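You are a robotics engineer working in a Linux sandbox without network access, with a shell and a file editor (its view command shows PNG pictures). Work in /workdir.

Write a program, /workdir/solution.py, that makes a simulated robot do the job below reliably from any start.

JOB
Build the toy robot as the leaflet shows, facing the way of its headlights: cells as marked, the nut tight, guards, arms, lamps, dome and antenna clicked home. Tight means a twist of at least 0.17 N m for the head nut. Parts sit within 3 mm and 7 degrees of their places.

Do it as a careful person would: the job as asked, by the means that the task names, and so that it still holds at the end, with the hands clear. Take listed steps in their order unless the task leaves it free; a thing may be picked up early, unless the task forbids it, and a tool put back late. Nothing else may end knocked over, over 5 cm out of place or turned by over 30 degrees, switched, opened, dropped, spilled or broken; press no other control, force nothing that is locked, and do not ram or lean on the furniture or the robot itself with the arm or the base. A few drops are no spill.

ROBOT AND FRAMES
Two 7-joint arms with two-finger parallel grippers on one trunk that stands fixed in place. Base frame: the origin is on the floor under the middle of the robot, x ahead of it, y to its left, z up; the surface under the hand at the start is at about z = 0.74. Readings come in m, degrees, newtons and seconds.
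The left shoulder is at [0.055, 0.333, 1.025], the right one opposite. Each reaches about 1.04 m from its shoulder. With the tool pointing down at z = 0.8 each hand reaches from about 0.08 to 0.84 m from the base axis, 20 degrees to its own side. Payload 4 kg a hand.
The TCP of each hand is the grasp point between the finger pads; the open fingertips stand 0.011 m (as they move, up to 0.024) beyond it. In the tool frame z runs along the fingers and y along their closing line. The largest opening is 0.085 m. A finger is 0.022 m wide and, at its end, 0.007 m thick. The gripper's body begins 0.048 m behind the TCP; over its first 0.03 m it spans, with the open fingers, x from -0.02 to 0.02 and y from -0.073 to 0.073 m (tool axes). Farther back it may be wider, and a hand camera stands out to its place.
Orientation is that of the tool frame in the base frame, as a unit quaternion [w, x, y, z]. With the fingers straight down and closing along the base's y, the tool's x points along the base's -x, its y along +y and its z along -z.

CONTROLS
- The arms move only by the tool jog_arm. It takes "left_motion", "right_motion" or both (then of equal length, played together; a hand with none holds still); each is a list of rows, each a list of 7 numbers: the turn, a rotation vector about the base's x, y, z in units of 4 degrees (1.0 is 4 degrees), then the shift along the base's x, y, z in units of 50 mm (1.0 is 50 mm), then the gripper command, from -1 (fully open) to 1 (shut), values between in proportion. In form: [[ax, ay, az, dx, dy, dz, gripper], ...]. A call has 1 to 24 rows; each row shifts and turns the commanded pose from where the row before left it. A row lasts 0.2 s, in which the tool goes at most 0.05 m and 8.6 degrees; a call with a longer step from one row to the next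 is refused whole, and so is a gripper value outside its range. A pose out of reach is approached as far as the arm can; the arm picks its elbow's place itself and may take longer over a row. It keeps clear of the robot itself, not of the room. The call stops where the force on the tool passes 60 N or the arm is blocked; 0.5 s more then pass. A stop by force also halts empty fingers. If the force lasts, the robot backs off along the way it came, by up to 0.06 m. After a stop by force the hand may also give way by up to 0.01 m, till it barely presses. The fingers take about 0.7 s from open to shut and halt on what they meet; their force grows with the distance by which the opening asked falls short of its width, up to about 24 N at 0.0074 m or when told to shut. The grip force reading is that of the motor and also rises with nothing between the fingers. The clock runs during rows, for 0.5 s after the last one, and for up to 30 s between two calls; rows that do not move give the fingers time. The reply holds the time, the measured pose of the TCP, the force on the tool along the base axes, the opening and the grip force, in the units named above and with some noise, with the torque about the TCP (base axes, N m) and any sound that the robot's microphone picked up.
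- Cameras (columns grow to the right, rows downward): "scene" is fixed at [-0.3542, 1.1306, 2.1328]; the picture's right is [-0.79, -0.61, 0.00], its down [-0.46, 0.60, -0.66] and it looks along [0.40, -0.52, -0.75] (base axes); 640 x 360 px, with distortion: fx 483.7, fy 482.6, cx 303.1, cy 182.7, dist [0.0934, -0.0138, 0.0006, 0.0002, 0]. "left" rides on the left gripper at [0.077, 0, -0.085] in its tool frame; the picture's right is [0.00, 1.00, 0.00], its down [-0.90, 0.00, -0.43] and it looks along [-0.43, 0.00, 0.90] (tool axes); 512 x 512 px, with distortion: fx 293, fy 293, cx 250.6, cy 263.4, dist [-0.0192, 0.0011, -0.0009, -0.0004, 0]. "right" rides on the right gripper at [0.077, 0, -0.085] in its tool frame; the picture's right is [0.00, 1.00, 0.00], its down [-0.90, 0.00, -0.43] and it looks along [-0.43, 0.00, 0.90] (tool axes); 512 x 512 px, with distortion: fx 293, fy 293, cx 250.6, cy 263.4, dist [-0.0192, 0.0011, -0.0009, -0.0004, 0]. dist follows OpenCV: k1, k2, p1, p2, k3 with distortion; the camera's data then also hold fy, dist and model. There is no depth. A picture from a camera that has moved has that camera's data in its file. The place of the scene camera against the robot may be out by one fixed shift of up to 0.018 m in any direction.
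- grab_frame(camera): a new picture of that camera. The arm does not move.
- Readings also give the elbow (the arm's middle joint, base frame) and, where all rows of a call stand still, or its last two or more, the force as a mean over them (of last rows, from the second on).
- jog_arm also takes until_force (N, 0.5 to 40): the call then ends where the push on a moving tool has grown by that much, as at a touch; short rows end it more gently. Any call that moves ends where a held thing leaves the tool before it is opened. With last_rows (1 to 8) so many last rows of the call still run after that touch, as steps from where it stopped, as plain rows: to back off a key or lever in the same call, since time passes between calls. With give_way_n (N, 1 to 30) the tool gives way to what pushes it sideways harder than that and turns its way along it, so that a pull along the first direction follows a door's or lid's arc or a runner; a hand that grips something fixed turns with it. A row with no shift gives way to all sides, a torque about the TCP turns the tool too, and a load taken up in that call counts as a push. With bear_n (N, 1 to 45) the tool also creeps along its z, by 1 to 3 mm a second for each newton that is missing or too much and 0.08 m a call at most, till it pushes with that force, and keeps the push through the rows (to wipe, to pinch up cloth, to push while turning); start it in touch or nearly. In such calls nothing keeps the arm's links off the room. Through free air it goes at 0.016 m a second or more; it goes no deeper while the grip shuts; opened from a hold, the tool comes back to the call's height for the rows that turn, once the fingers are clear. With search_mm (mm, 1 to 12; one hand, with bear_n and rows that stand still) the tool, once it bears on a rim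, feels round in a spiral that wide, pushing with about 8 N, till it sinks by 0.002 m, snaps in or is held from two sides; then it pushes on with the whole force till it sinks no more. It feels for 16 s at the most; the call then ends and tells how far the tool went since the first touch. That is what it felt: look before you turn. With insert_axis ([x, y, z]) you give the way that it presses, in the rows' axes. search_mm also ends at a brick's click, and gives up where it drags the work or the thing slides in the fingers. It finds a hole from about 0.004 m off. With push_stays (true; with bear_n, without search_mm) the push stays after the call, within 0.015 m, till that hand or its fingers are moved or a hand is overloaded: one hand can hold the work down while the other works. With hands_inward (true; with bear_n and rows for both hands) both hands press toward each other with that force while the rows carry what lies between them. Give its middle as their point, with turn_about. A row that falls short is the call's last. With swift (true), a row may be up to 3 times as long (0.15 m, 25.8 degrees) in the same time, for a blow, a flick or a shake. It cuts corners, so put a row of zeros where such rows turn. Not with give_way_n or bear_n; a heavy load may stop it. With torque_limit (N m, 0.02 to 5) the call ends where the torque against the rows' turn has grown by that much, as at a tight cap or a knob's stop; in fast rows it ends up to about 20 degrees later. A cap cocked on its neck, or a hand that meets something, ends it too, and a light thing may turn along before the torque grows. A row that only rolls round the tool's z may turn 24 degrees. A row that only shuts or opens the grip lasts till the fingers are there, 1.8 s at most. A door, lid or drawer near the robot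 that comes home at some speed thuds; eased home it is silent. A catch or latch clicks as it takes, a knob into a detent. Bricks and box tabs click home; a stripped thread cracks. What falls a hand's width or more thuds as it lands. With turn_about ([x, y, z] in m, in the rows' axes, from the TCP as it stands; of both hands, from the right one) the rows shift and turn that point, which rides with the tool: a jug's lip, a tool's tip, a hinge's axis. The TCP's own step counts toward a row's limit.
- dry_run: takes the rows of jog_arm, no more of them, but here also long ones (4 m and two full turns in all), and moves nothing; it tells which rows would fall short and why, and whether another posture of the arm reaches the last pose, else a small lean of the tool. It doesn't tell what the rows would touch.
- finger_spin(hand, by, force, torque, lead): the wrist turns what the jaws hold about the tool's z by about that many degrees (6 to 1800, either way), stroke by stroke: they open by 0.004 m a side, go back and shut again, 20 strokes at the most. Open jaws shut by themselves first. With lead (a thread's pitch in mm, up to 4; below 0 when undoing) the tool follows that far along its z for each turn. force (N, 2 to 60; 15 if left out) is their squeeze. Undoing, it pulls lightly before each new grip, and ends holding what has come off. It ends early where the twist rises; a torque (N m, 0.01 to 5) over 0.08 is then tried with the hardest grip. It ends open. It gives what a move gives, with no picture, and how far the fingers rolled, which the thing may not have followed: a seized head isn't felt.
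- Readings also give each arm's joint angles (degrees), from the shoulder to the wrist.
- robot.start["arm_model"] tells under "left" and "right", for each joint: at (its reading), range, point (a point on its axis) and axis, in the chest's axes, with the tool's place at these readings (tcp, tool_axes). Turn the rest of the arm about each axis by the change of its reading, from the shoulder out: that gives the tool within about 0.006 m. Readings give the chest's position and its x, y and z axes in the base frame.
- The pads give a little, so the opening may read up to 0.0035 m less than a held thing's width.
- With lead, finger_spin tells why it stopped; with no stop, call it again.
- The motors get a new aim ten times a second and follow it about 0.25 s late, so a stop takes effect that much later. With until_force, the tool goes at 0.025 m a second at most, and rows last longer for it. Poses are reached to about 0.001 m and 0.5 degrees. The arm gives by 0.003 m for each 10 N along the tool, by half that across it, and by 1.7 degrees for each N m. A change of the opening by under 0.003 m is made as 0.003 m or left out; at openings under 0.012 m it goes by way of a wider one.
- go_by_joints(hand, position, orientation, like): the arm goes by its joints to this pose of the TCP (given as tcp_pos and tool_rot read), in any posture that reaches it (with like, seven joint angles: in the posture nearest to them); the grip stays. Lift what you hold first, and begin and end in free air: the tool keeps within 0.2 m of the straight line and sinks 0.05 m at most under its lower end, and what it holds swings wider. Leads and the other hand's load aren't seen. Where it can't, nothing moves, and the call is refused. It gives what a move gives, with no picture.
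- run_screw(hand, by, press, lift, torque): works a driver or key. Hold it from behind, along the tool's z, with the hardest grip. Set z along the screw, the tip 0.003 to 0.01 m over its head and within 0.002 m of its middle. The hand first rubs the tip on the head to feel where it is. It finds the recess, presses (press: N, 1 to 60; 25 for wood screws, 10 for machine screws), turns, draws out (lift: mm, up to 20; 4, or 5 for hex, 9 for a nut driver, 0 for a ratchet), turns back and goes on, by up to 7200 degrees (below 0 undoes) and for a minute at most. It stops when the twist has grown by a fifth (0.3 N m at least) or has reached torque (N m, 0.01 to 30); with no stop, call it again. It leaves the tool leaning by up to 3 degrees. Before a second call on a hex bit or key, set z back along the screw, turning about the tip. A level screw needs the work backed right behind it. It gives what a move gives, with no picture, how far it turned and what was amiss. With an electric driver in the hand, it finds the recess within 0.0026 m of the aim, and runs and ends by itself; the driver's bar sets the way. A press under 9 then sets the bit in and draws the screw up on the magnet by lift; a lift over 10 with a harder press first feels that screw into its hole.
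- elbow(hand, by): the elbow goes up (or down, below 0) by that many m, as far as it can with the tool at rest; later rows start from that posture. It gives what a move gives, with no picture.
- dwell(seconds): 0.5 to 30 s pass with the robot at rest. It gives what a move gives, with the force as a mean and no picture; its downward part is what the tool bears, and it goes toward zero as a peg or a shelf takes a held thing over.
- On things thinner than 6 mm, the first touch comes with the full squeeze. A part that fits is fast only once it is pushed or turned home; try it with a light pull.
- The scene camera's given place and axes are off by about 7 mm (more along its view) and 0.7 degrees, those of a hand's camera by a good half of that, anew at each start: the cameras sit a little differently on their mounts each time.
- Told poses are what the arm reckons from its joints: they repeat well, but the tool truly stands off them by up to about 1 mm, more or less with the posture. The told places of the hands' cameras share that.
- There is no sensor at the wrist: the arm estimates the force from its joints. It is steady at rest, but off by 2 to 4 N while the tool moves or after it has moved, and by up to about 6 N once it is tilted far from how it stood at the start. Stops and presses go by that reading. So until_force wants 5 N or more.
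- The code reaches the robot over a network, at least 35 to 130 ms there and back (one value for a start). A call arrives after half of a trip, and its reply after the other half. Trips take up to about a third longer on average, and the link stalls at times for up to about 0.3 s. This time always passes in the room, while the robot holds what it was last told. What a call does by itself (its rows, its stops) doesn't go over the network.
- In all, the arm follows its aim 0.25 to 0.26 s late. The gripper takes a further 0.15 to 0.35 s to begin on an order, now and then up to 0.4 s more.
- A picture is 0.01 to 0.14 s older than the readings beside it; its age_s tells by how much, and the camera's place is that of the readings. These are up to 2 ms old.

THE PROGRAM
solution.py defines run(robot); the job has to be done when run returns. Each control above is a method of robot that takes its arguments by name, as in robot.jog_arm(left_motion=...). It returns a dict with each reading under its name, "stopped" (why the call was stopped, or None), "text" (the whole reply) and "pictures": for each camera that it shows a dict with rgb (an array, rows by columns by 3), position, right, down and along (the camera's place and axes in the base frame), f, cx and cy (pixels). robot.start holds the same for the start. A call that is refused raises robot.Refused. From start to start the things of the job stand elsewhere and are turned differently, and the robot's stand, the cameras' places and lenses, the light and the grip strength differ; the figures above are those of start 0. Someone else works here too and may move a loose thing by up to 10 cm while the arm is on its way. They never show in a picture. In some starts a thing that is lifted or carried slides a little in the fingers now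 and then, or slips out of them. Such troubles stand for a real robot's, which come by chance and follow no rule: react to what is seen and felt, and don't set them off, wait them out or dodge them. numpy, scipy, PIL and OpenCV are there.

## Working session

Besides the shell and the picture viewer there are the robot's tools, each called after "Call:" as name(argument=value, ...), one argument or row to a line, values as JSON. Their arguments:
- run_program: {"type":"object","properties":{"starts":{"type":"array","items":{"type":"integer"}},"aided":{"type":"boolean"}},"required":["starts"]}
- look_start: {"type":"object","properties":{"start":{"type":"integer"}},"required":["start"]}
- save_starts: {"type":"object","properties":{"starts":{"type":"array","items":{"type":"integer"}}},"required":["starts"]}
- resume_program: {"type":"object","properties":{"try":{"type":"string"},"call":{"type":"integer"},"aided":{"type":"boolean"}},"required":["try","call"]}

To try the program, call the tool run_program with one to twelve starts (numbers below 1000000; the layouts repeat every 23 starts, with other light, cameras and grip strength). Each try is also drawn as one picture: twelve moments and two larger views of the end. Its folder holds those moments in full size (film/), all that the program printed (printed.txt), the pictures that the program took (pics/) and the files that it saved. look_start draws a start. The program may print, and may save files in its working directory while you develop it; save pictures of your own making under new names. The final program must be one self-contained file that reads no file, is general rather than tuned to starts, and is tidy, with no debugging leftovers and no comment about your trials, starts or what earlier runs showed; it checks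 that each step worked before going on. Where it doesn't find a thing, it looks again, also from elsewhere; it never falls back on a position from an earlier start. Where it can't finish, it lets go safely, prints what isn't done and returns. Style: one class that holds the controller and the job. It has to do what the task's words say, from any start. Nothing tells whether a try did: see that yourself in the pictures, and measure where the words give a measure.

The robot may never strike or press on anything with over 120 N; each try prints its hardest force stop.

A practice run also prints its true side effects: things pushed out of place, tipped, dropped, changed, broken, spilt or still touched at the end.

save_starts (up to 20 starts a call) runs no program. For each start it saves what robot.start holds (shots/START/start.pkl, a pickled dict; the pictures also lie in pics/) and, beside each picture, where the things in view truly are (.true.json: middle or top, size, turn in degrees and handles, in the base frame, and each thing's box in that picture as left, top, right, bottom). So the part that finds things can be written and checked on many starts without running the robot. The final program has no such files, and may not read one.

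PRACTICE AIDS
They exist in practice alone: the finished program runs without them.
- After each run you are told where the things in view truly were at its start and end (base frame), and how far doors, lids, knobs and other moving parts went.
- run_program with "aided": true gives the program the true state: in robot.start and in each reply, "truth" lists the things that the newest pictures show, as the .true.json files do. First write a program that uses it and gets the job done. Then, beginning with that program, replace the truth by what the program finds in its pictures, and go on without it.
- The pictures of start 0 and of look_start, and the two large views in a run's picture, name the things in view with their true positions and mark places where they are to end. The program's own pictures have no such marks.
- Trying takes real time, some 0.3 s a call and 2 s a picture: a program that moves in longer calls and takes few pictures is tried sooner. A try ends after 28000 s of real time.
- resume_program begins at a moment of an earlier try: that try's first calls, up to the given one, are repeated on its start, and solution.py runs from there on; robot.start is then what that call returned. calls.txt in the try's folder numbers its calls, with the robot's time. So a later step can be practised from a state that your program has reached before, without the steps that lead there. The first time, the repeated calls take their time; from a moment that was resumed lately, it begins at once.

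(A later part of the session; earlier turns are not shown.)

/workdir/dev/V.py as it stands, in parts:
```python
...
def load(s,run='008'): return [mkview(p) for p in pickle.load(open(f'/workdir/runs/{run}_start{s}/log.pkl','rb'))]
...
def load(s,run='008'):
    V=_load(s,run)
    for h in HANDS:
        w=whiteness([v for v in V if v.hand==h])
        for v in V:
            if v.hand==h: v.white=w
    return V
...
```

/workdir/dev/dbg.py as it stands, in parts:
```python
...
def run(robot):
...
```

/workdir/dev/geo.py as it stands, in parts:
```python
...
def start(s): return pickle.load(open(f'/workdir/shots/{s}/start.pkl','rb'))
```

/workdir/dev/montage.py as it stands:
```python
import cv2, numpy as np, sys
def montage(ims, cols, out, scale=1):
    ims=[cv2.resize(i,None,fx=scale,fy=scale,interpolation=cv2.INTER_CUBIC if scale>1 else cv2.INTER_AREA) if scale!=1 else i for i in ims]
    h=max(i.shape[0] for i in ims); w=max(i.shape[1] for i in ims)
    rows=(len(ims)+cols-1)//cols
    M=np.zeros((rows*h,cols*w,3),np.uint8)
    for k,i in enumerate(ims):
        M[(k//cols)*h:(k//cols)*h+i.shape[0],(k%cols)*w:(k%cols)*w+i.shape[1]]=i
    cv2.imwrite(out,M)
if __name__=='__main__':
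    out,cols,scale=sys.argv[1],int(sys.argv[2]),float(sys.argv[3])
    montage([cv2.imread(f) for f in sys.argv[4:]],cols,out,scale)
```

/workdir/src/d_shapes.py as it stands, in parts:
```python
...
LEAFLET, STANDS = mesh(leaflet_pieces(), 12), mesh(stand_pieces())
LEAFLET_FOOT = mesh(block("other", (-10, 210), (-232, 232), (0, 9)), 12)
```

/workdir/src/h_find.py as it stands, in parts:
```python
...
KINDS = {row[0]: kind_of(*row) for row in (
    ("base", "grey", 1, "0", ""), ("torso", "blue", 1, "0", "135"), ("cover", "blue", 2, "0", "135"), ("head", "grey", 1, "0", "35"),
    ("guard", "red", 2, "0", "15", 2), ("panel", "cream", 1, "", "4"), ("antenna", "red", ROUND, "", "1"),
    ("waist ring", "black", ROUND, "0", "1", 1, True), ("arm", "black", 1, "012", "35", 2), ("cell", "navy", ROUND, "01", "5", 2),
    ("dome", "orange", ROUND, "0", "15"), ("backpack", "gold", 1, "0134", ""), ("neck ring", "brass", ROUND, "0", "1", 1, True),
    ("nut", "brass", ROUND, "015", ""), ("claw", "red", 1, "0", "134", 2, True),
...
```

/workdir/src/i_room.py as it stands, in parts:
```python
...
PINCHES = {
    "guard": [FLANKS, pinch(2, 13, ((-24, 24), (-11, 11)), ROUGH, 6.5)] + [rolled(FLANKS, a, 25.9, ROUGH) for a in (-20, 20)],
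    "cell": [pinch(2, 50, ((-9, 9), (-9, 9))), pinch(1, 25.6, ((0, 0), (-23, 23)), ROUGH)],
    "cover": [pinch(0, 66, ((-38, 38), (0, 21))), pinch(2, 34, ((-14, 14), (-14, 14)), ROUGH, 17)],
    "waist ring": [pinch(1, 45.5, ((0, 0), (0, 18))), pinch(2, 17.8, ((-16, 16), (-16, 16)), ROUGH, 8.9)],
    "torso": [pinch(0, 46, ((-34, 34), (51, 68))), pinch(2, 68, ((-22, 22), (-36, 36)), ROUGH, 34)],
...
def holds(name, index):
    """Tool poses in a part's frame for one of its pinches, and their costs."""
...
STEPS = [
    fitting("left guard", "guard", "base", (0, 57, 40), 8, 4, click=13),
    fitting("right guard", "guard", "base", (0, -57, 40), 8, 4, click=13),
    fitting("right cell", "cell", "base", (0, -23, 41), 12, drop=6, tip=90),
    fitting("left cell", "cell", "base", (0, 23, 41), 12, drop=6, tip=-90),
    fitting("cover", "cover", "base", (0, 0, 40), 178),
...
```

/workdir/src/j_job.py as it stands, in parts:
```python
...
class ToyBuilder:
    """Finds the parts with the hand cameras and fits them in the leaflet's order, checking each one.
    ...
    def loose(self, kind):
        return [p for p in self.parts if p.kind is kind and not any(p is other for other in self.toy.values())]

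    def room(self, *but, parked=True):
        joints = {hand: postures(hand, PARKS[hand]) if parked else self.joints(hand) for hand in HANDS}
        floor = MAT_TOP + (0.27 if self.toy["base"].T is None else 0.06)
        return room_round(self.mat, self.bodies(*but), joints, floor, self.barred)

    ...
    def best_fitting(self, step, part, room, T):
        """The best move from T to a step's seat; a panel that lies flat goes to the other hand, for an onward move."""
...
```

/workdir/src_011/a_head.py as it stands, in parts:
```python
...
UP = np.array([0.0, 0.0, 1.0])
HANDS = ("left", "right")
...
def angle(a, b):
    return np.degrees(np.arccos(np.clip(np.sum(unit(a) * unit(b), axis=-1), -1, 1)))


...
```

```bash
cd /workdir/dev; cat py; cat S.py | head -30; cat > q1.py <<'E'
import resource,cProfile,pstats,time
from S import *
rss=lambda:resource.getrusage(0).ru_maxrss/1024
print('import',rss())
for n in PINCHES:
    for i in range(len(PINCHES[n])):
        t=time.process_time(); h=holds(n,i); t=time.process_time()-t
        if t>.5: print(n,i,len(h[0]),'%.1fs'%t,rss())
E
./py q1.py; cat p3.py
```

```text
#!/bin/bash
cd /workdir/dev; PYTHONPATH=/workdir/dev:$PYTHONPATH exec python "$@"
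import sys,glob,os; sys.path.insert(0,'/workdir/dev')
os.environ.setdefault('OPENBLAS_NUM_THREADS','1')
import linecache
_src=''.join(open(_f).read() for _f in sorted(glob.glob('/workdir/src/*.py')))
linecache.cache['SRC']=(len(_src),None,_src.splitlines(True),'SRC')
exec(compile(_src,'SRC','exec'))
cv2.setNumThreads(1)
np.set_printoptions(precision=4,suppress=True,linewidth=160)
import 185.51953125
guard 0 8864 0.5s 185.51953125
guard 1 8156 0.8s 185.51953125
guard 2 8584 0.5s 185.51953125
guard 3 8614 0.5s 185.51953125
cover 0 16492 1.1s 185.51953125
cover 1 1528 0.8s 185.51953125
torso 0 6138 0.9s 185.51953125
torso 1 15354 1.9s 185.51953125
backpack 0 14808 0.6s 185.51953125
backpack 1 17554 1.1s 185.51953125
panel 0 14148 1.1s 186.66015625
head 0 18578 1.2s 186.91015625
head 1 9804 0.6s 186.91015625
claw 2 17976 0.7s 186.91015625
# whole fetch chain, offline
from V import *
import sys
PJ={h:postures(h,PARKS[h]) for h in HANDS}
def desc(m):
    a,b=m.start@m.hold,m.goal@m.hold
    return '%.1f%s %d/%d w%.0f'%(m.cost,m.hand[0],angle(a[:3,2],-UP),angle(b[:3,2],-UP),m.width*1000)
class Fake(ToyBuilder):
    def __init__(s,mat,lf,found):
        ToyBuilder.__init__(s,Record(start={},Refused=KeyError)); s.mat=mat; s.leaflet=[(LEAFLET,lf)]; found=list(found)
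        for p in s.parts:
            k=[i for i,f in enumerate(found) if f[0]==p.kind.name][0]; p.T=found.pop(k)[1]; p.plain=True
        s.log=[]
    def take(s,part,move): s.held=part; s.log.append(desc(move)+(' x%.0f'%(moved(move.hold,finger_tip(move.width)*UP)[0]*1000) if part.kind.name=='arm' else ''))
    def set_down(s,goal):
        part=s.held; s.held=None; shape=part.kind.shape
        part.T=standing(shape,aligning(goal[:3,:3]@side_of(goal)[2,:3],UP)@goal,np.r_[moved(goal,shape.middle)[:2],MAT_TOP]); s.log.append('>%d'%angle(goal[:3,2],UP))
    def hand_over(s,move):
        o=move.onward; move.goal=move.goal@aligning(o.hold[:3,2],-UP); s.log.append('>HAND '+desc(o)); g=move.hand; jg=postures(g,move.goal@move.hold); goal=move.goal@o.hold@shift(-.13*UP)
        room=room_round(s.mat,s.bodies(s.held),{g:jg,o.hand:PJ[o.hand]},MAT_TOP+.06,[]); L=[hand_points(.085)]*3
        legs=route(room,o.hand,PJ[o.hand][0],PARKS[o.hand],goal,L) or route(room,o.hand,PJ[o.hand][0],PARKS[o.hand],goal@shift(-.03*UP),L) or route(room,o.hand,PJ[o.hand][0],PARKS[o.hand],goal@shift(-.06*UP),L); s.log.append('route '+str(len(legs) if legs else (reach_cost(room,o.hand,goal),postures(o.hand,goal),cdist(skeleton(o.hand,np.nan_to_num(postures(o.hand,goal)))[0],room.arms[g]).min())))
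        room=room_round(s.mat,s.bodies(s.held),{g:jg,o.hand:postures(o.hand,move.goal@o.hold)},MAT_TOP+.06,[]); a=move.goal@move.hold@shift(-.12*UP)
        legs=route(room,g,postures(g,a)[0],a,PARKS[g],L); s.log.append('back %s'%(legs and len(legs)))
        return o
def chain(name,mat,lf,found,only=None):
    B=Fake(mat,lf,found); res=[]; t0=time.time()
    for st in STEPS:
        B.log=[]; t=time.time()
        if only and not any(o in st.label for o in only): part=B.loose(st.kind)[0]; m=Record(cost=0)
        else:
            try: m=B.fetch(st); part=B.held
            except RuntimeError: m=Record(cost=99); part=B.loose(st.kind)[0]; B.log.append('FAILS')
        B.held=None; B.toy[st.label]=part; part.T=B.toy[st.parent].T@st.seat
        if len(B.log)>1 or m.cost>5 or st.swings and B.log: res.append('%s: %s'%(st.label,' '.join(B.log))+(' %.0fs'%(time.time()-t) if time.time()-t>8 else ''))
    print(name,'%.0fs'%(time.time()-t0),B.toy['base'].T[:2,3].round(2),round(heading(B.toy['base'].T)),' | '.join(res),flush=True)
if __name__=='__main__':
    only=[a for a in sys.argv[1:] if not a.isdigit()]
    for s in [int(a) for a in sys.argv[1:] if a.isdigit()]:
        mat,lf,out,cams=pickle.load(open(f'det{s}.pkl','rb')); chain(s,mat.T,lf.T,[(f.name,f.T) for f in out],only)
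```

```bash
cd /workdir/dev; cat > st.py <<'E'
# load a saved state for offline planning
from S import *
import pickle,glob,time,resource,cProfile,pstats
rss=lambda:resource.getrusage(0).ru_maxrss/1024
class Unpick(pickle.Unpickler):
    def persistent_load(self, i): return KINDS[i[1:]] if i[0] == 'K' else {'L': LEAFLET, 'S': STANDS, 'F': LEAFLET_FOOT, 'V': None}[i]
def state(run,n):
    f=glob.glob(f'/workdir/runs/{run}/state_{n:04d}.pkl')[0]; d=Unpick(open(f,'rb')).load()
    B=ToyBuilder(Record(start={},Refused=KeyError)); vars(B).update(d)
    for h in HANDS:
        B.state[h+'_joint angles']=d['joints0'][h]
    for p in B.parts: p.views=[]
    return B
def step(l): return [s for s in STEPS if s.label==l][0]
def desc(m):
    if not np.isfinite(m.cost): return 'inf'
    a,b=m.start@m.hold,m.goal@m.hold
    return '%.1f%s %d/%d w%.0f'%(m.cost,m.hand[0],angle(a[:3,2],-UP),angle(b[:3,2],-UP),m.width*1000)
E
cat > q1.py <<'E'
from st import *
B=state('012_start113',39); st=step('left guard')
def go():
    for p in B.loose(st.kind): print(desc(B.best_fitting(st,p,B.room(p),p.T)),rss())
cProfile.run('go()','/tmp/p'); pstats.Stats('/tmp/p').sort_stats('cumtime').print_stats(12)
E
./py q1.py | cut -c1-150; cat ../src/f_colour.py | cut -c1-170 | sed -n 1,12p;  cat ../src/f_colour.py | tail -48 | cut -c1-170
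```

```text
2.0r 8/8 w23 185.45703125
2.0r 9/8 w23 185.45703125
Fri Dec 25 11:28:51 2026    /tmp/p

         171996 function calls in 0.823 seconds

   Ordered by: cumulative time
   List reduced from 226 to 12 due to restriction <12>

   ncalls  tottime  percall  cumtime  percall filename:lineno(function)
        1    0.000    0.000    0.823    0.823 {built-in method builtins.exec}
        1    0.000    0.000    0.823    0.823 <string>:1(<module>)
        1    0.000    0.000    0.823    0.823 /workdir/dev/q1.py:3(go)
        2    0.000    0.000    0.747    0.373 SRC:2020(best_fitting)
        2    0.000    0.000    0.747    0.373 SRC:2022(<lambda>)
        2    0.002    0.001    0.746    0.373 SRC:1467(best_move)
        1    0.215    0.215    0.611    0.611 SRC:1389(holds)
     4012    0.228    0.000    0.228    0.000 {method 'reduce' of 'numpy.ufunc' objects}
       48    0.000    0.000    0.128    0.003 SRC:1470(costs_at)
       48    0.001    0.000    0.128    0.003 SRC:1452(station_costs)




# ---------------------------------------------------------------- colours

# Each material's shades against the mat: share; mean brightness, blueness, redness; their spread (Cholesky).
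SHADES = {
    "mat": [(100, -0.2, -0.3, 0, 18, 0.2, 2, -0.3, 0, 1.8)],
    "wood": [(100, 0.7, -17, 14, 19, 0.7, 2.6, -1.4, -1, 2.5)],
    "blue": [(4, -115, 48, -11, 30, -3, 16, 3, -7, 6),
             (5, -78, 53, -27, 23, -0.1, 6.6, 0, -2.3, 3),
             (26, -75, 47, -23, 26, -0.1, 8.9, 0.6, -4.6, 3.3),
             (69, -3, 58, -27, 21, -1.9, 7.9, 1.3, -5, 2.3)],
    "glass": [(100, -4.3, -10, 0.1, 22, 1.5, 3.3, -1.2, -0.9, 2.1)],
    "hole": [(100, -200, -20, 15, 17, -7, 15, 0, 0, 35)],
}
TONE_LOW, TONE_STEP, TONE_COUNT = np.array([-230, -130, -120]), np.array([12, 2.5, 2.5]), (28, 100, 108)


def colour_tables():
    """For every tone and material: how well the two agree, and the log odds against the bare bench."""
    tone = TONE_LOW + TONE_STEP * (np.indices(TONE_COUNT).reshape(3, -1).T + 0.5)
    density = np.full((len(tone), len(MATERIALS)), 2e-8, np.float32)
    for name, shades in SHADES.items():
        for share, *numbers in shades:
            spread = np.zeros((3, 3))
            spread[np.tril_indices(3)] = numbers[3:]
            far = np.sum(((tone - numbers[:3]) @ np.linalg.inv(spread).T) ** 2, axis=1)
            density[:, MATERIAL[name]] += share / 1400 / np.linalg.det(spread) * (1 + far / 8) ** -5.5
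    fits = density / (density + 0.15 * density.max(1, keepdims=True) + 1e-7)
    fits[:, MATERIAL["other"]] = 1
    bench = 0.6 * density[:, [MATERIAL["mat"]]] + 0.4 * density[:, [MATERIAL["wood"]]]
    return fits, np.clip(np.log(density / (bench + 0.03 * density.max(1, keepdims=True) + 1e-7)), -3, 3)


COLOUR_FITS, COLOUR_ODDS = colour_tables()


def colour_index(view, colours):
    """Rows of the colour tables for colours from a view."""
    r, g, b = np.moveaxis(colours * (128 / view.white).astype(np.float32), -1, 0)
    total = r + g + b + 45
    tone = (100 * np.log(total / 429), 300 * (b - g) / total, 300 * (r - g) / total)
    return np.ravel_multi_index([((t - low) / step).astype(int) for t, low, step in zip(tone, TONE_LOW, TONE_STEP)],
                                TONE_COUNT, mode="clip")


def whiteness(views):
    """The colour of the mat in a camera's views."""
    pixels = np.mgrid[4:508:6, 4:316:6].reshape(2, -1).T
    colours = []
    for view in views:
        x, y, _ = at_height(view, pixels, MAT_TOP).T
        colours.append(view.image[pixels[:, 1], pixels[:, 0]][(x > 0.2) & (x < 0.75) & (np.abs(y - 0.1) < 0.55)])
    colours = np.concatenate(colours) + 1.0
    tints = np.log(colours[:, ::2] / colours[:, 1:2])
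    tint = np.array([0.145, -0.29])
    for width in (0.07, 0.05, 0.03, 0.03):
        weight = np.exp(-0.5 * np.sum(((tints - tint) / width) ** 2, axis=1)) * (colours[:, 1] > 60)
        tint = weight @ tints / weight.sum()
    return np.exp([tint[0], 0, tint[1]]) * (weight @ colours[:, 1] / weight.sum())
```

```bash
cd /workdir/dev; cat vw.py; cat h4.py; cat h10.py | head -40; cat V.py
```

```text
from V import *
import glob,sys
def rdir(run): return glob.glob(f'/workdir/runs/*{run}')[-1] if not str(run).isdigit() else sorted(glob.glob(f'/workdir/runs/*_start{run}'))[-1]
def loadv(run,n,tag='*'):
    run=rdir(run)
    f=sorted(glob.glob(f'{run}/v{n:03d}_{tag}.pkl'))[0]; d=pickle.load(open(f,'rb'))
    v=Record(image=cv2.imread(f'{run}/v{n:03d}.png')[:,:,::-1].copy(),camera=d['camera'],tool=d['tool'],focal=d['focal'],centre=d['centre'],white=d['white'],hand=d['hand'],fingers=fing(round(d['width'],4)),slack=5e-5,play=np.zeros(7),width=d['width'],n=n)
    v.tones=colour_index(v,v.image).astype(np.int32); v.tag=d['tag']; v.parts=d['parts']; v.mat=d['fixtures'][-1] if d['fixtures'] else None; v.fix=[(LEAFLET,d['fixtures'][0]),(STANDS,v.mat)] if d['fixtures'] else []
    v.focus=[(n,T) for n,T,f in d['parts'] if f]; v.others=[(SHAPES[n],T) for n,T,f in d['parts'] if not f]; v.toy=d.get('toy')
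    return v
def show(run,n,half=None,size=400,at=None,plain=False,c=None,gam=0.7):
    v=loadv(run,n); name,T=v.focus[0] if v.focus else ('nut',shift(c if c is not None else moved(v.tool,(0,0,.06)))); sh=SHAPES[name]
    if not v.focus: plain=True; half=half or .05
    c=moved(T,sh.centre if at is None else np.array(at)*MM) if c is None else np.array(c)
    near=[(s,U) for s,U in v.others if np.linalg.norm(moved(U,s.centre)-c)<s.radius+(half or sh.radius)]
    im=draw(v,[(sh,T if not plain else shift(0,0,5)@T)]+([] if plain else near),c,half or sh.radius*1.4,size,gam=gam)
    return label(im,f'{run} v{n} {v.tag}')
def sheet(ims,name='a',cols=3):
    ims=ims+[ims[0]*0]*(-len(ims)%cols)
    cv2.imwrite(f'/workdir/view/{name}.png',np.vstack([np.hstack(ims[i:i+cols]) for i in range(0,len(ims),cols)]))
if __name__=='__main__':
    # vw.py run:n,n,n[p] ...   p = plain
    ims=[]; size=400; cols=4
    for a in sys.argv[1:]:
        if a.startswith('size='): size=int(a[5:]); cols=1600//size; continue
        run,ns=a.split(':')
        for n in ns.split(','): ims.append(show(run,int(n.rstrip('p')),plain=n.endswith('p'),size=size))
    sheet(ims,'a',min(cols,len(ims)))
from vw import *
R={}
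for f in glob.glob('h3_*.pkl'):
    for r in pickle.load(open(f,'rb')): R[r[0][9:],r[1]]=r
ims=[]
for a in sys.argv[1:]:
    run,ns=a.split(':')
    for n in map(int,ns.split(',')):
        r=R[run,n]; v=loadv(run,n); sh=SHAPES[r[2]]
        ims.append(label(draw(v,[(sh,r[3])],None,sh.radius*1.4,266,gam=.7),f'{run} v{n} {r[2]} {r[4]:.1f}'))
sheet(ims,'a',6)
# toy tracking and seat checks on saved views
from vw import *
out=[];ck=[]
for f in sorted(glob.glob(f'/workdir/runs/{sys.argv[1]}*/v*_*.pkl')):
    run,n,tag=f.split('/')[-2],int(f.split('/')[-1][1:4]),f.split('_')[-1][:-4]
    if tag not in('held','check'): continue
    v=loadv(run,n,tag)
    if not v.toy: continue
    kn={s.label:s.kind.name for s in STEPS}|{'base':'base'}
    base=v.toy['base']; whole=joined([(SHAPES[kn[l]],inverse(base)@T) for l,T in v.toy.items() if T is not None])
    ontoy=lambda U:any(T is not None and np.allclose(T,U) for T in v.toy.values())
    others=v.fix+[(SHAPES[nm],T) for nm,T,q in v.parts if not ontoy(T)]
    r=judged(whole,levelled(base),certainty((0.002,0.002,0.0007),(0.15,0.15,0.5)),[v],others,(6,3,2,1.5))
    w=judged(whole,shift(.025,.02,0)@levelled(base)@turn(2,10),certainty((0.002,0.002,0.0007),(0.15,0.15,0.5)),[v],others,(6,3,2,1.5))
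    out.append((r.merit,w.merit))
    if r.merit<.65: print('toy',run,n,v.tag,'merit %.2f m %.2f seen %d'%(r.merit,r.match,r.seen))
    if tag=='check' and v.focus:
        st=[s for s in STEPS if s.label==v.tag[:-6]][0]; seat=nearest_alike(st.kind,v.toy[st.parent]@st.seat,v.focus[0][1]); t=time.time()
        c=on_seat(st.kind.shape,seat,st.depth,.0025,[v],v.fix+v.others); ck.append((st.kind.name,c.merit,c.lead))
        if not c.home or c.merit<.7 or c.lead<1: print('   check',run,n,st.label,c.home,(offset(c.T,seat)[:3]*1000).round(1),'merit %.2f lead %.1f ev %d t %.1f'%(c.merit,c.lead,c.evidence,time.time()-t))
print(np.percentile(out,(1,10,50,90,99),axis=0).round(2).T, len(ck))
from S import *
import pickle,geo,time,functools
from montage import montage
@functools.lru_cache(None)
def fing(w): return mesh(finger_pieces(w),20)
def mkview(p,cam=None):
    K=geo.camK(p); m=cv2.initUndistortRectifyMap(K,np.array(p['dist']),None,K,p['rgb'].shape[1::-1],cv2.CV_32FC1)
    im=cv2.remap(p['rgb'],*m,cv2.INTER_CUBIC,borderMode=cv2.BORDER_REPLICATE)
    h=p['hand']; c=pose(p['position'],Rotation.from_matrix(geo.camR(p)).as_matrix())
    return Record(image=im,camera=(c if cam is None else cam).copy(),focal=np.array([p['f'],p['fy']]),centre=np.array([p['cx'],p['cy']]),hand=h,tool=c@inverse(MOUNT),told=c@inverse(MOUNT),opening=p['widths'][h],fingers=fing(round(p['widths'][h],4)),name=p.get('name'),truth=p.get('truth'),white=np.ones(3),slack=0.0005,play=np.zeros(7))
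def load(s,run='008'): return [mkview(p) for p in pickle.load(open(f'/workdir/runs/{run}_start{s}/log.pkl','rb'))]
def draw(view,bodies,c=None,half=None,size=330,others=[],gam=0.8):
    s0,T0=bodies[0]
    c=moved(T0,s0.centre) if c is None else np.array(c); half=half or s0.radius*1.15
    uv,d=project(view,c); r=half/max(d,.01)*293; s=size/(2*r)
    M=np.array([[-s,0,size/2+s*uv[0]],[0,-s,size/2+s*uv[1]]])
    im=cv2.warpAffine((255*(np.clip(view.image,0,255)/255)**gam)[:,:,::-1].astype(np.uint8),M,(size,size),flags=cv2.INTER_CUBIC)
    for k,(sh,T) in enumerate(bodies):
        o=outline(view,sh,T,bystanders(view,sh,T,bodies+others),max(1,5/s))
        if o is None: continue
        for p in project(view,moved(T,o.points))[0]@M[:,:2].T+M[:,2]:
            cv2.circle(im,(int(p[0]*16),int(p[1]*16)),12,(0,255,0) if k==0 else (255,255,0),-1,cv2.LINE_AA,4)
    return im
def at(x,y,z,yaw): return shift(x,y,z)@turn(2,yaw)
def label(im,t): cv2.putText(im,t,(2,12),0,0.42,(0,0,0),3); cv2.putText(im,t,(2,12),0,0.42,(255,255,255),1); return im
_load=load
def load(s,run='008'):
    V=_load(s,run)
    for h in HANDS:
        w=whiteness([v for v in V if v.hand==h])
        for v in V:
            if v.hand==h: v.white=w
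    return V
PAL=np.array([(255,0,255),(110,130,140),(60,110,170),(255,140,40),(140,0,0),(0,0,255),(0,200,0),(0,128,255),(0,230,255),(220,220,220),(0,0,0),(190,255,220),(130,90,130),(0,130,150),(200,0,200),(90,0,90),(40,40,40)],np.uint8)
def classes(v):
    F=COLOUR_FITS[colour_index(v,v.image)].copy(); F[...,0]=.3; return PAL[F.argmax(-1)]
```

```bash
cd /workdir/dev; python lg.py 012_start110 panel backpack -v | cut -c1-200 | head -70;  python lg.py 012_start95 panel -v | cut -c1-200 | head -50
```

```text
##### 012_start110
== backpack  #318 t=622 cpu=149
 study backpack
 v42 inspect [-45.4 -20.5 -0.2 | 74.0 -163.9 -2.2] m=1.12 lead 1.1 1.1 plain 
 take backpack right cost 4.5 lean 27/63 open 40 at [0.53 -0.42 0.76] up 90->0 tip [4. 8. 26.]
 v43 inspect [-0.9 -0.6 -0.1 | 0.1 0.1 -0.0] m=1.10 lead 4.0 5.1 plain 
 SET DOWN backpack [0.47 0.16 0.75]
 v44 held [-0.1 0.1 -0.6 | 0.4 -0.3 -0.2] m=1.09 n=130
 v45 inspect [-0.6 0.5 0.1 | -0.2 0.0 0.3] m=1.14 lead 5.6 plain 
 take backpack left cost 1.3 lean 0/0 open 47 at [0.47 0.16 0.75] up 0->0 tip [-6. 0. 24.]
 v46 inspect [1.1 0.5 -0.1 | 0.0 0.1 -0.0] m=1.15 lead 2.9 7.1 plain 
 v47 held [-1.7 -0.0 0.7 | 0.2 0.2 0.3] m=0.89 n=151
 v47 toy [-0.9 -0.1 0.3 | 0.2 -0.0 -0.1] m=1.09 parent [-0.0 0.4 0.1 | 0.0 0.0 -0.1] m=0.61
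 v48 held [-0.2 -0.0 0.4 | -0.0 0.1 0.0] m=0.89 n=146
 v48 toy [0.1 -0.1 0.1 | -0.0 0.0 -0.0] m=1.11 parent [-0.1 0.3 -0.0 | -0.2 0.1 -0.4] m=0.95
 lowered to 1.0  F [-4.2 2.1 5.6]
 v49 toy [0.1 0.1 0.0 | 0.1 -0.3 0.0] m=1.05 parent [-0.1 0.0 0.2 | 0.2 -0.1 0.2] m=0.91
 v49 CHECK backpack home=True fast=False [-0.7 0.2 0.3 | -0.0 0.3 0.1] m=1.14 lead 4.9 ev 4271
== panel  #385 t=770 cpu=203
 take panel left cost 3.9 lean 18/18 open 15 at [0.27 0.15 0.75] up 0->0 tip [-0. 22. 43.]
 v50 inspect [1.1 -0.4 0.1 | -0.0 -0.7 -0.1] m=1.13 lead 0.0 0.8 plain 
 v51 held [-3.8 0.6 3.0 | -0.7 -3.1 -0.6] m=1.09 n=57
 v51 toy [1.0 0.1 -0.8 | -0.1 0.2 0.1] m=0.96 parent [-0.1 -0.1 -0.1 | -0.1 -0.1 -0.1] m=0.82
 v52 held [-0.2 -0.1 0.3 | -0.2 0.3 -0.5] m=0.88 n=62
 v52 toy [-0.1 -0.0 0.4 | -0.0 0.1 -0.1] m=0.93 parent [0.1 -0.2 -0.1 | -0.1 -0.2 -0.1] m=0.74
 #414 t=819 {uf: 6} row 5 (left hand): touch F=[-0.7 0.6 2.1] z=956.6 w=4.2 | 
 lowered to 35.5  F [-0.7 0.4 1.7]
 v53 held [-0.2 0.1 -0.1 | -0.2 1.1 -0.1] m=1.00 n=64
 v53 toy [0.0 0.1 0.4 | 0.2 0.2 -0.1] m=0.93 parent [-0.2 -0.4 -0.4 | -0.1 -0.1 -1.0] m=0.80
 #424 t=830 {uf: 6} row 5 (left hand): touch F=[-0.5 -0.6 2. ] z=956.4 w=4.2 | 
 lowered to 35.7  F [-0.3 -0.5 2. ]
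 v54 held [-0.2 -0.0 0.1 | -0.0 0.1 -0.1] m=1.00 n=63
 v54 toy [-0.1 0.1 -0.1 | -0.0 0.1 0.0] m=0.90 parent [0.0 -0.3 -0.3 | -0.0 -0.3 -1.4] m=0.75
 #434 t=842 {uf: 6} row 5 (left hand): touch F=[-0.3 0.6 2. ] z=956.7 w=4.2 | 
 lowered to 36.3 peck [0.9 0. 15. ] F [-0.2 0.8 1.7]
 v55 held [-0.3 -0.0 0.3 | 0.1 -0.0 -0.0] m=1.01 n=65
 v55 toy [-0.2 -0.2 0.1 | -0.0 0.1 -0.1] m=0.89 parent [-0.1 0.2 0.1 | 0.1 -0.0 -1.3] m=0.79
 #444 t=853 {uf: 6} row 4 (left hand): touch F=[-0.9 2.2 2.1] z=956.5 w=4.2 | 
 lowered to 35.7 peck [-0.9 0. -15. ] F [-2. 1.6 1.9]
 v56 held [0.2 0.3 -0.2 | -0.7 0.2 0.1] m=0.96 n=61
 v56 toy [0.0 -0.0 -0.1 | -0.0 -0.0 0.0] m=0.93 parent [0.0 -0.0 -0.0 | 0.0 -0.0 -0.5] m=0.76
 #453 t=864 {uf: 6} row 5 (left hand): touch F=[-1.3 1.1 2.4] z=956.8 w=4.2 | 
 lowered to 36.4 peck [0. 0.9 -15. ] F [-1.2 1.3 2.3]
 v57 held [0.1 0.0 -0.1 | -0.1 0.0 0.0] m=1.01 n=62
 v57 toy [-0.3 0.0 -0.1 | 0.0 -0.0 0.0] m=0.92 parent [-0.0 0.1 0.0 | 0.0 0.1 -0.1] m=0.81
 #463 t=875 {uf: 6} row 5 (left hand): touch F=[-1.6 1.3 1.5] z=956.4 w=4.2 | 
 lowered to 36.3 peck [0. -0.9 15. ] F [-1.7 1.5 1.3]
 v58 held [-0.2 0.1 0.1 | -0.1 -0.1 0.1] m=1.06 n=63
 v58 toy [0.3 0.1 -0.0 | -0.0 -0.0 -0.0] m=0.92 parent [0.0 0.1 0.0 | 0.0 -0.0 -0.2] m=0.80
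 #473 t=887 {uf: 6} row 5 (left hand): touch F=[-0.3 1.5 1.2] z=956.6 w=4.2 | 
 lowered to 36.3 peck [0.9 0.9 0. ] F [0.3 1.3 1. ]
 v59 held [0.2 0.1 -0.2 | -0.3 0.1 -0.0] m=1.03 n=62
 v59 toy [-0.1 -0.2 0.1 | 0.0 -0.0 0.0] m=0.93 parent [0.0 -0.1 -0.1 | -0.0 0.1 0.0] m=0.81
 #483 t=898 {uf: 6} row 5 (left hand): touch F=[-1.9 1.2 1.5] z=956.6 w=4.6 | 
 lowered to 36.4 peck [-0.9 -0.9 0. ] F [-3.1 2. 2. ]
 v60 held [0.1 -0.0 -0.1 | 0.1 -0.0 0.2] m=1.01 n=62
 v60 toy [-0.0 0.2 -0.2 | -0.0 -0.1 0.0] m=0.93 parent [0.0 0.0 0.0 | 0.0 0.0 0.1] m=0.82
 #493 t=908 {uf: 6} row 4 (left hand): touch F=[-0.3 2.1 1.9] z=956.5 w=4.2 | 
 lowered to 36.4 peck [0.9 -0.9 0. ] F [-0.4 2. 1.6]
 v61 held [-0.4 -0.0 0.5 | 0.0 -0.1 -0.1] m=1.09 n=58
 v61 toy [-0.3 -0.1 0.4 | -0.0 0.0 -0.1] m=0.92 parent [0.0 0.0 0.1 | -0.0 0.0 -0.1] m=0.79
 #503 t=919 {uf: 6} row 5 (left hand): touch F=[-0.6 1.9 1. ] z=956.7 w=4.2 | 
 lowered to 35.8 peck [-0.9 0.9 0. ] F [-2.2 2.4 1.4]
 !! (the panel did not go in) [place, insert]
== panel  #506 t=923 cpu=211
 SET DOWN panel [0.27 0.15 0.75]
 v62 held [0.3 0.5 -0.2 | -1.2 0.3 0.5] m=0.85 n=65
 #516 t=938 {uf: 8} row 4 (left hand): touch F=[-1.5 1.2 3.4] z=828.6 w=4.2 | 
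 v63 inspect False m=0.42 lead 0.0 plain 
 !! (the panel is not where it was) inspect, inspect
##### 012_start95
faults ['panel']
survey t=67 cpu=28 base [0.63 0.06] 2 missing [] unsure [green lamp]
== panel  #330 t=618 cpu=149
 take panel right cost 4.0 lean 18/18 open 15 at [0.42 0.15 0.75] up 0->1 tip [-0. -18. 45.]
 v42 inspect [-0.7 0.3 0.5 | 0.1 0.3 -0.0] m=1.06 lead 0.0 0.2 plain 
 INJECTED DROP z=979
 #345 t=649 {} F=[1.4 0.4 -1. ] z=979.7 w=16.0 | heard: thud
 !! (the panel slipped out of the fingers) <genexpr>, call
== panel  #347 t=652 cpu=153
 RECOVER panel [0.5 0.04 0.91]
 recovered [0.42 0.15 0.75] merit 0.58
 study panel
 v45 inspect False m=-0.11 lead -8.4 -11.9 UNSURE 
 !! (the panel is not where it was) inspect, inspect
== panel  #362 t=812 cpu=182
 RECOVER panel [0.43 0.15 0.78]
 recovered [0.63 0.13 0.75] merit 0.62
 study panel
 v48 inspect False m=0.38 lead -0.3 0.0 UNSURE 
 !! (the panel is not where it was) inspect, inspect
== panel  #379 t=848 cpu=187
 RECOVER panel [0.61 0.1 0.75]
 recovered [0.32 -0.3 0.74] merit 0.76
 study panel
 v55 inspect [-2.6 -0.4 1.1 | -0.4 0.8 0.3] m=0.68 lead 0.7 0.2 UNSURE 
 v56 inspect [2.0 0.5 -0.7 | -0.3 1.2 0.0] m=0.69 lead 0.8 0.8 UNSURE 
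 v57 inspect [0.1 0.2 0.2 | -0.1 0.2 -0.0] m=0.46 lead -3.3 0.2 UNSURE 
 take panel TO HAND right cost 5.9 lean 10/43 open 58 at [0.32 -0.3 0.74] up 90->50 tip [-1. 0. 12.]
 v58 inspect [-1.9 2.2 0.7 | 0.5 -0.0 -0.5] m=0.60 lead 0.7 0.7 UNSURE 
 !! (the fingers missed the panel) take, grasp
== panel  #435 t=969 cpu=203
 study panel
 v59 inspect [-0.4 -56.1 0.8 | 0.7 -1.5 -179.6] m=0.65 lead 0.7 UNSURE 
 v60 inspect [2.5 56.7 -1.7 | 0.6 -2.7 -179.8] m=0.67 lead 1.1 1.2 plain 
 take panel TO HAND right cost 6.2 lean 10/58 open 58 at [0.32 -0.29 0.74] up 90->50 tip [-1. 0. 30.]
 v61 inspect [-1.1 -0.6 0.1 | -0.1 0.6 0.1] m=0.49 lead 0.3 1.3 plain 
 !! (the fingers missed the panel) take, grasp
== panel  #456 t=1009 cpu=208
 !! (no hand can fit the panel as it lies) [fetch]
```

```bash
cd /workdir/dev; ./py vw.py 110:51,51p,53,53p,61p,63p 108:51,51p,53,55p,57p 95:58p
```

```text
(no output)
```

View /workdir/view/a.png

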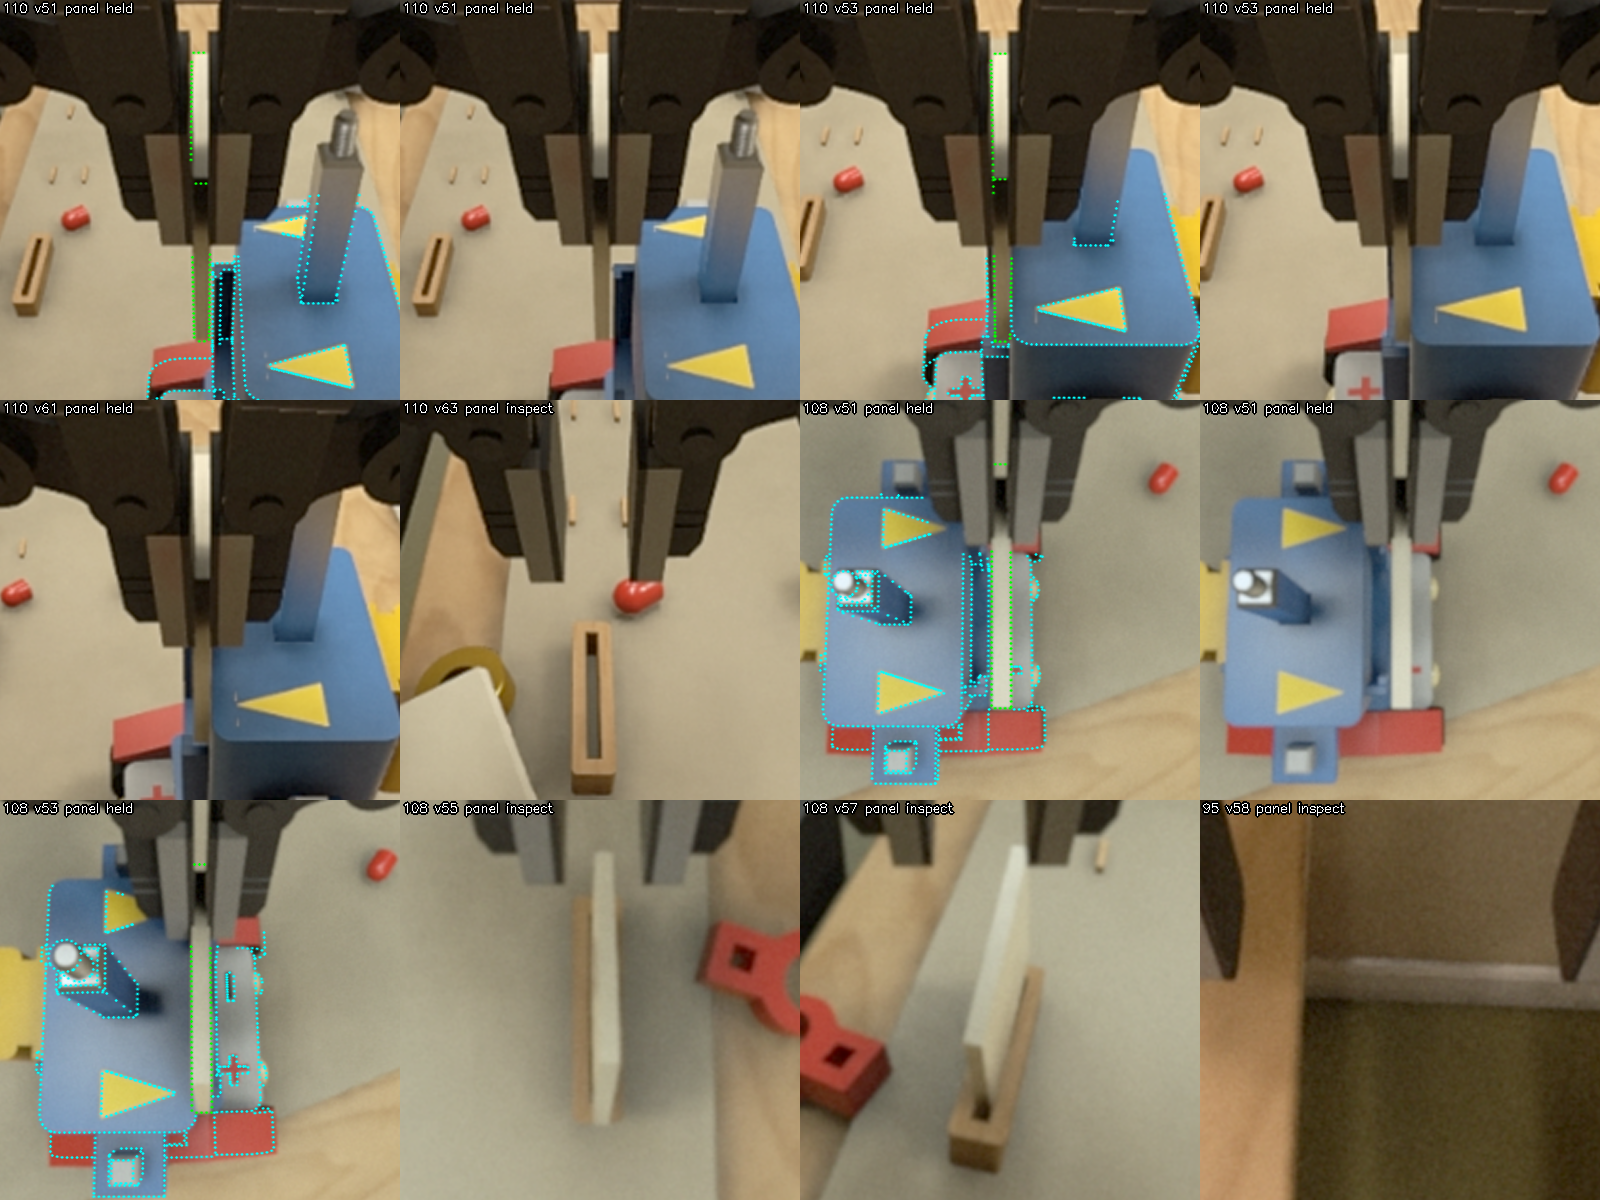

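```bash
cd /workdir/dev; python lg.py 012_start112 panel cell -v | cut -c1-200 | head -60;  python lg.py 012_start100 | cut -c1-200 | head -60; ./py vw.py size=533 93:10,10p 112:22,22p 98:75,76
```

```text
##### 012_start112
faults ['panel', 'dome']
survey t=70 cpu=28 base [0.67 0.06] -155 missing [] unsure [head, panel, backpack]
== right cell  #157 t=297 cpu=79
 take cell left cost 2.0 lean 0/30 open 61 at [0.65 0.37 0.76] up 90->90 tip [0. 1. -0.]
 v21 inspect [-0.1 -0.7 0.2 | 0.1 0.1 0.0] m=1.06 lead 5.8 10.9 plain 
 v22 held [-0.3 -0.4 0.4 | -0.3 0.2 -0.0] m=1.12 n=181
 v22 toy [-0.2 0.1 0.5 | 0.1 -0.1 -0.1] m=0.98 
 v23 held [-0.5 0.0 0.1 | -0.5 0.2 -0.2] m=0.89 n=182
 v23 toy [0.1 0.5 -0.2 | -0.2 0.0 0.0] m=0.96 
 lowered to 6.2  F [0.5 1.4 1.4]
 v24 toy [0.2 -0.6 0.1 | -0.0 -0.0 0.1] m=0.97 
 v24 CHECK right cell home=True fast=False [-0.3 0.7 -0.0 | -0.0 0.2 0.7] m=1.05 lead 5.8 ev 2127
== left cell  #187 t=417 cpu=117
 take cell left cost 4.1 lean 15/60 open 61 at [0.51 0.14 0.76] up 90->90 tip [-6. 4. 0.]
 v25 inspect [-0.1 -0.2 0.1 | 0.0 0.2 0.1] m=1.14 lead 4.7 12.7 plain 
 v26 held [-0.0 -0.0 -0.0 | 0.0 0.0 0.0] m=0.26 n=187
 !! (the cell is not seen in the fingers) regard_held, regard_held
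== left cell  #207 t=458 cpu=121
 SET DOWN cell [0.55 -0.19 0.76]
 v27 held [0.2 -0.9 1.0 | -0.1 0.1 -0.4] m=1.04 n=189
 v28 inspect [-0.6 -0.4 0.2 | 0.2 0.3 -0.5] m=1.14 lead 5.7 plain 
 take cell right cost 4.2 lean 8/23 open 61 at [0.54 -0.19 0.76] up 90->90 tip [-1. 4. -0.]
 v29 inspect [-0.3 -0.9 -0.2 | -0.0 -0.1 0.5] m=1.10 lead 1.5 5.3 plain 
 v30 held [0.3 -0.6 -0.4 | -0.8 -1.5 -0.1] m=1.02 n=175
 v30 toy [-0.2 -0.4 0.2 | -0.2 0.1 -0.1] m=0.94 
 v31 held [-1.2 -0.2 1.5 | -0.2 -0.3 -0.3] m=0.91 n=172
 v31 toy [-0.1 0.1 0.2 | 0.0 0.0 -0.0] m=0.91 
 lowered to 5.5  F [-0.4 -1.2 -0.6]
 v32 toy [0.1 0.1 -0.1 | 0.1 -0.1 0.1] m=0.95 
 v32 CHECK left cell home=True fast=False [-0.0 0.4 -0.3 | 0.0 1.2 -0.7] m=1.10 lead 11.2 ev 2187
== panel  #396 t=906 cpu=170
 study panel
 v50 inspect [1.1 0.8 0.0 | 0.5 -0.4 -0.3] m=1.04 lead 0.7 0.7 UNSURE 
 v51 inspect [-0.4 -0.1 0.2 | -0.0 0.1 -0.2] m=0.99 lead 0.0 0.7 UNSURE 
 v52 inspect [-0.2 0.5 -0.3 | 0.1 0.6 0.1] m=0.94 lead 0.5 1.2 plain 
 take panel left cost 4.1 lean 27/27 open 15 at [0.47 0.2 0.75] up 1->0 tip [-0. -15. 44.]
 v53 inspect [-0.5 -0.5 0.3 | 0.1 -0.1 0.2] m=0.95 lead 0.0 1.2 plain 
 INJECTED DROP z=1036
 #434 t=988 {} F=[-0.6 2.6 0.8] z=1035.0 w=16.0 | heard: thud
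 !! (the panel slipped out of the fingers) <genexpr>, call
== panel  #436 t=991 cpu=178
 RECOVER panel [0.64 0.05 0.97]
 recovered [0.6 0.04 0.75] merit 0.72
 study panel
 v56 inspect [-26.7 1.6 -0.4 | 154.2 67.0 59.7] m=0.83 lead 4.0 5.9 plain 
 take panel TO HAND right cost 4.3 lean 21/36 open 63 at [0.57 0.04 0.75] up 51->50 tip [-3. 0. 13.]
 v57 inspect [0.6 -0.1 -0.6 | 0.6 -1.7 0.1] m=0.97 lead 7.4 13.5 plain 
 v58 held [0.2 -0.2 1.1 | 0.1 3.5 0.8] m=1.06 n=340
 v59 held [0.7 -0.0 -1.5 | 0.0 1.9 -0.0] m=1.12 n=64
 v59 toy [-1.1 -0.6 -1.5 | 0.1 0.1 0.1] m=1.03 parent [-0.0 -0.0 0.1 | 0.0 0.0 0.1] m=0.89
 v60 held [0.1 -0.0 -0.4 | 0.0 0.1 0.0] m=1.13 n=63
 v60 toy [0.2 -0.2 0.0 | -0.0 0.0 -0.2] m=1.02 parent [0.3 -0.1 0.2 | -0.1 -0.3 -0.0] m=0.88
 lowered to 20.5  F [0.1 -1.2 2.6]
 v61 toy [-0.4 0.2 0.7 | 0.1 0.2 -0.0] m=1.03 parent [-0.1 -0.0 -0.6 | -0.0 -0.4 -0.4] m=0.89
 v61 CHECK panel home=True fast=False [0.0 0.1 1.5 | 0.3 0.2 -0.3] m=1.16 lead 0.3 ev 382
 v62 toy [0.1 0.2 0.4 | -0.0 -0.2 0.1] m=0.89 parent [-0.5 0.0 0.2 | 0.1 0.6 -0.3] m=0.81
 v62 CHECK panel home=True fast=False [-0.8 -0.5 -0.1 | -0.2 1.5 -0.1] m=1.09 lead 14.6 ev 1621
##### 012_start100
== right guard  #79 t=127 cpu=76
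 take guard left cost 2.0 lean 9/9 open 34 at [0.6 -0.04 0.75] up 1->0 tip [19. 0. 5.]
 #95 t=162 {} row 6 (left hand): the held thing left the tool; the commanded pose is now the measured one F=[-1.4 0.4 -1.9] z=799.4 w=0.0 | 
 !! (the guard slipped out of the fingers) <genexpr>, call
== right guard  #95 t=162 cpu=79
 RECOVER guard [0.6 -0.04 0.77]
 recovered [0.6 -0.04 0.75] merit 1.14
 take guard left cost 2.3 lean 9/9 open 28 at [0.6 -0.04 0.75] up 1->0 tip [19. 0. 5.]
 lowered to 1.3  F [-0.5 -0.2 2.2]
 #137 t=238 {bear_n: 24} F=[-7.9 0.8 23.7] z=816.6 w=22.7 | heard: snap
 v19 CHECK right guard home=True fast=True [-0.1 0.1 0.0 | 0.2 0.1 0.0] m=1.15 lead 24.2 ev 6391
== right cell  #141 t=245 cpu=82
 take cell left cost 2.0 lean 0/30 open 61 at [0.4 0.66 0.75] up 90->90 tip [0. 1. -0.]
 v21 held [-0.2 -0.7 1.0 | -2.9 0.6 -0.1] m=1.09 n=177
 lowered to 6.2  F [-0.4 -0.2 -1.9]
 v23 CHECK right cell home=True fast=False [1.4 -0.4 1.7 | 0.0 -3.2 0.7] m=1.02 lead 6.4 ev 2308
== waist ring  #239 t=523 cpu=127
 take waist ring left cost 1.9 lean 44/45 open 56 at [0.45 0.33 0.75] up 1->0 tip [6. 0. 11.]
 !! (the fingers missed the waist ring) take, grasp
== waist ring  #252 t=545 cpu=129
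 take waist ring left cost 2.5 lean 45/45 open 56 at [0.45 0.33 0.75] up 0->0 tip [6. 0. 11.]
 v33 inspect False m=-0.42 lead -15.7 plain 
 !! (the waist ring is not where it was) inspect, inspect
== waist ring  #257 t=551 cpu=130
 RECOVER waist ring [0.45 0.33 0.76]
 recovered [0.52 0.35 0.75] merit 1.12
 take waist ring right cost 2.0 lean 46/45 open 56 at [0.52 0.35 0.75] up 1->0 tip [6. 0. 11.]
 lowered to 0.4  F [1.7 2. 3.7]
 v39 CHECK waist ring home=True fast=False [-0.1 0.1 0.4 | -0.6 -0.8 0.0] m=1.09 lead 8.2 ev 3863
== backpack  #336 t=703 cpu=139
 take backpack left cost 1.7 lean 25/9 open 47 at [0.38 -0.27 0.75] up 19->1 tip [-6. 0. 23.]
 INJECTED DROP z=866
 #358 t=780 dwell {seconds: 0.5} F=[0.1 1.4 -3.6] z=865.6 w=48.0 | heard: thud
 !! (the backpack slipped out of the fingers) <genexpr>, call
== backpack  #359 t=781 cpu=201
 RECOVER backpack [0.39 -0.18 0.83]
 recovered [0.33 0.41 0.76] merit 0.65
 study backpack
 v51 inspect [-3.8 -12.4 1.7 | -0.6 -5.4 0.1] m=0.54 lead -3.6 -8.5 UNSURE 
 v52 inspect [2.7 1.2 -0.3 | 0.4 0.3 0.1] m=0.49 lead -6.3 -11.2 UNSURE 
 v53 inspect False m=0.48 lead -7.6 -14.0 UNSURE 
 !! (the backpack is not where it was) inspect, inspect
== backpack  #403 t=868 cpu=213
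 RECOVER backpack [0.33 0.42 0.75]
 !! (the backpack was not found) recover, recover
```

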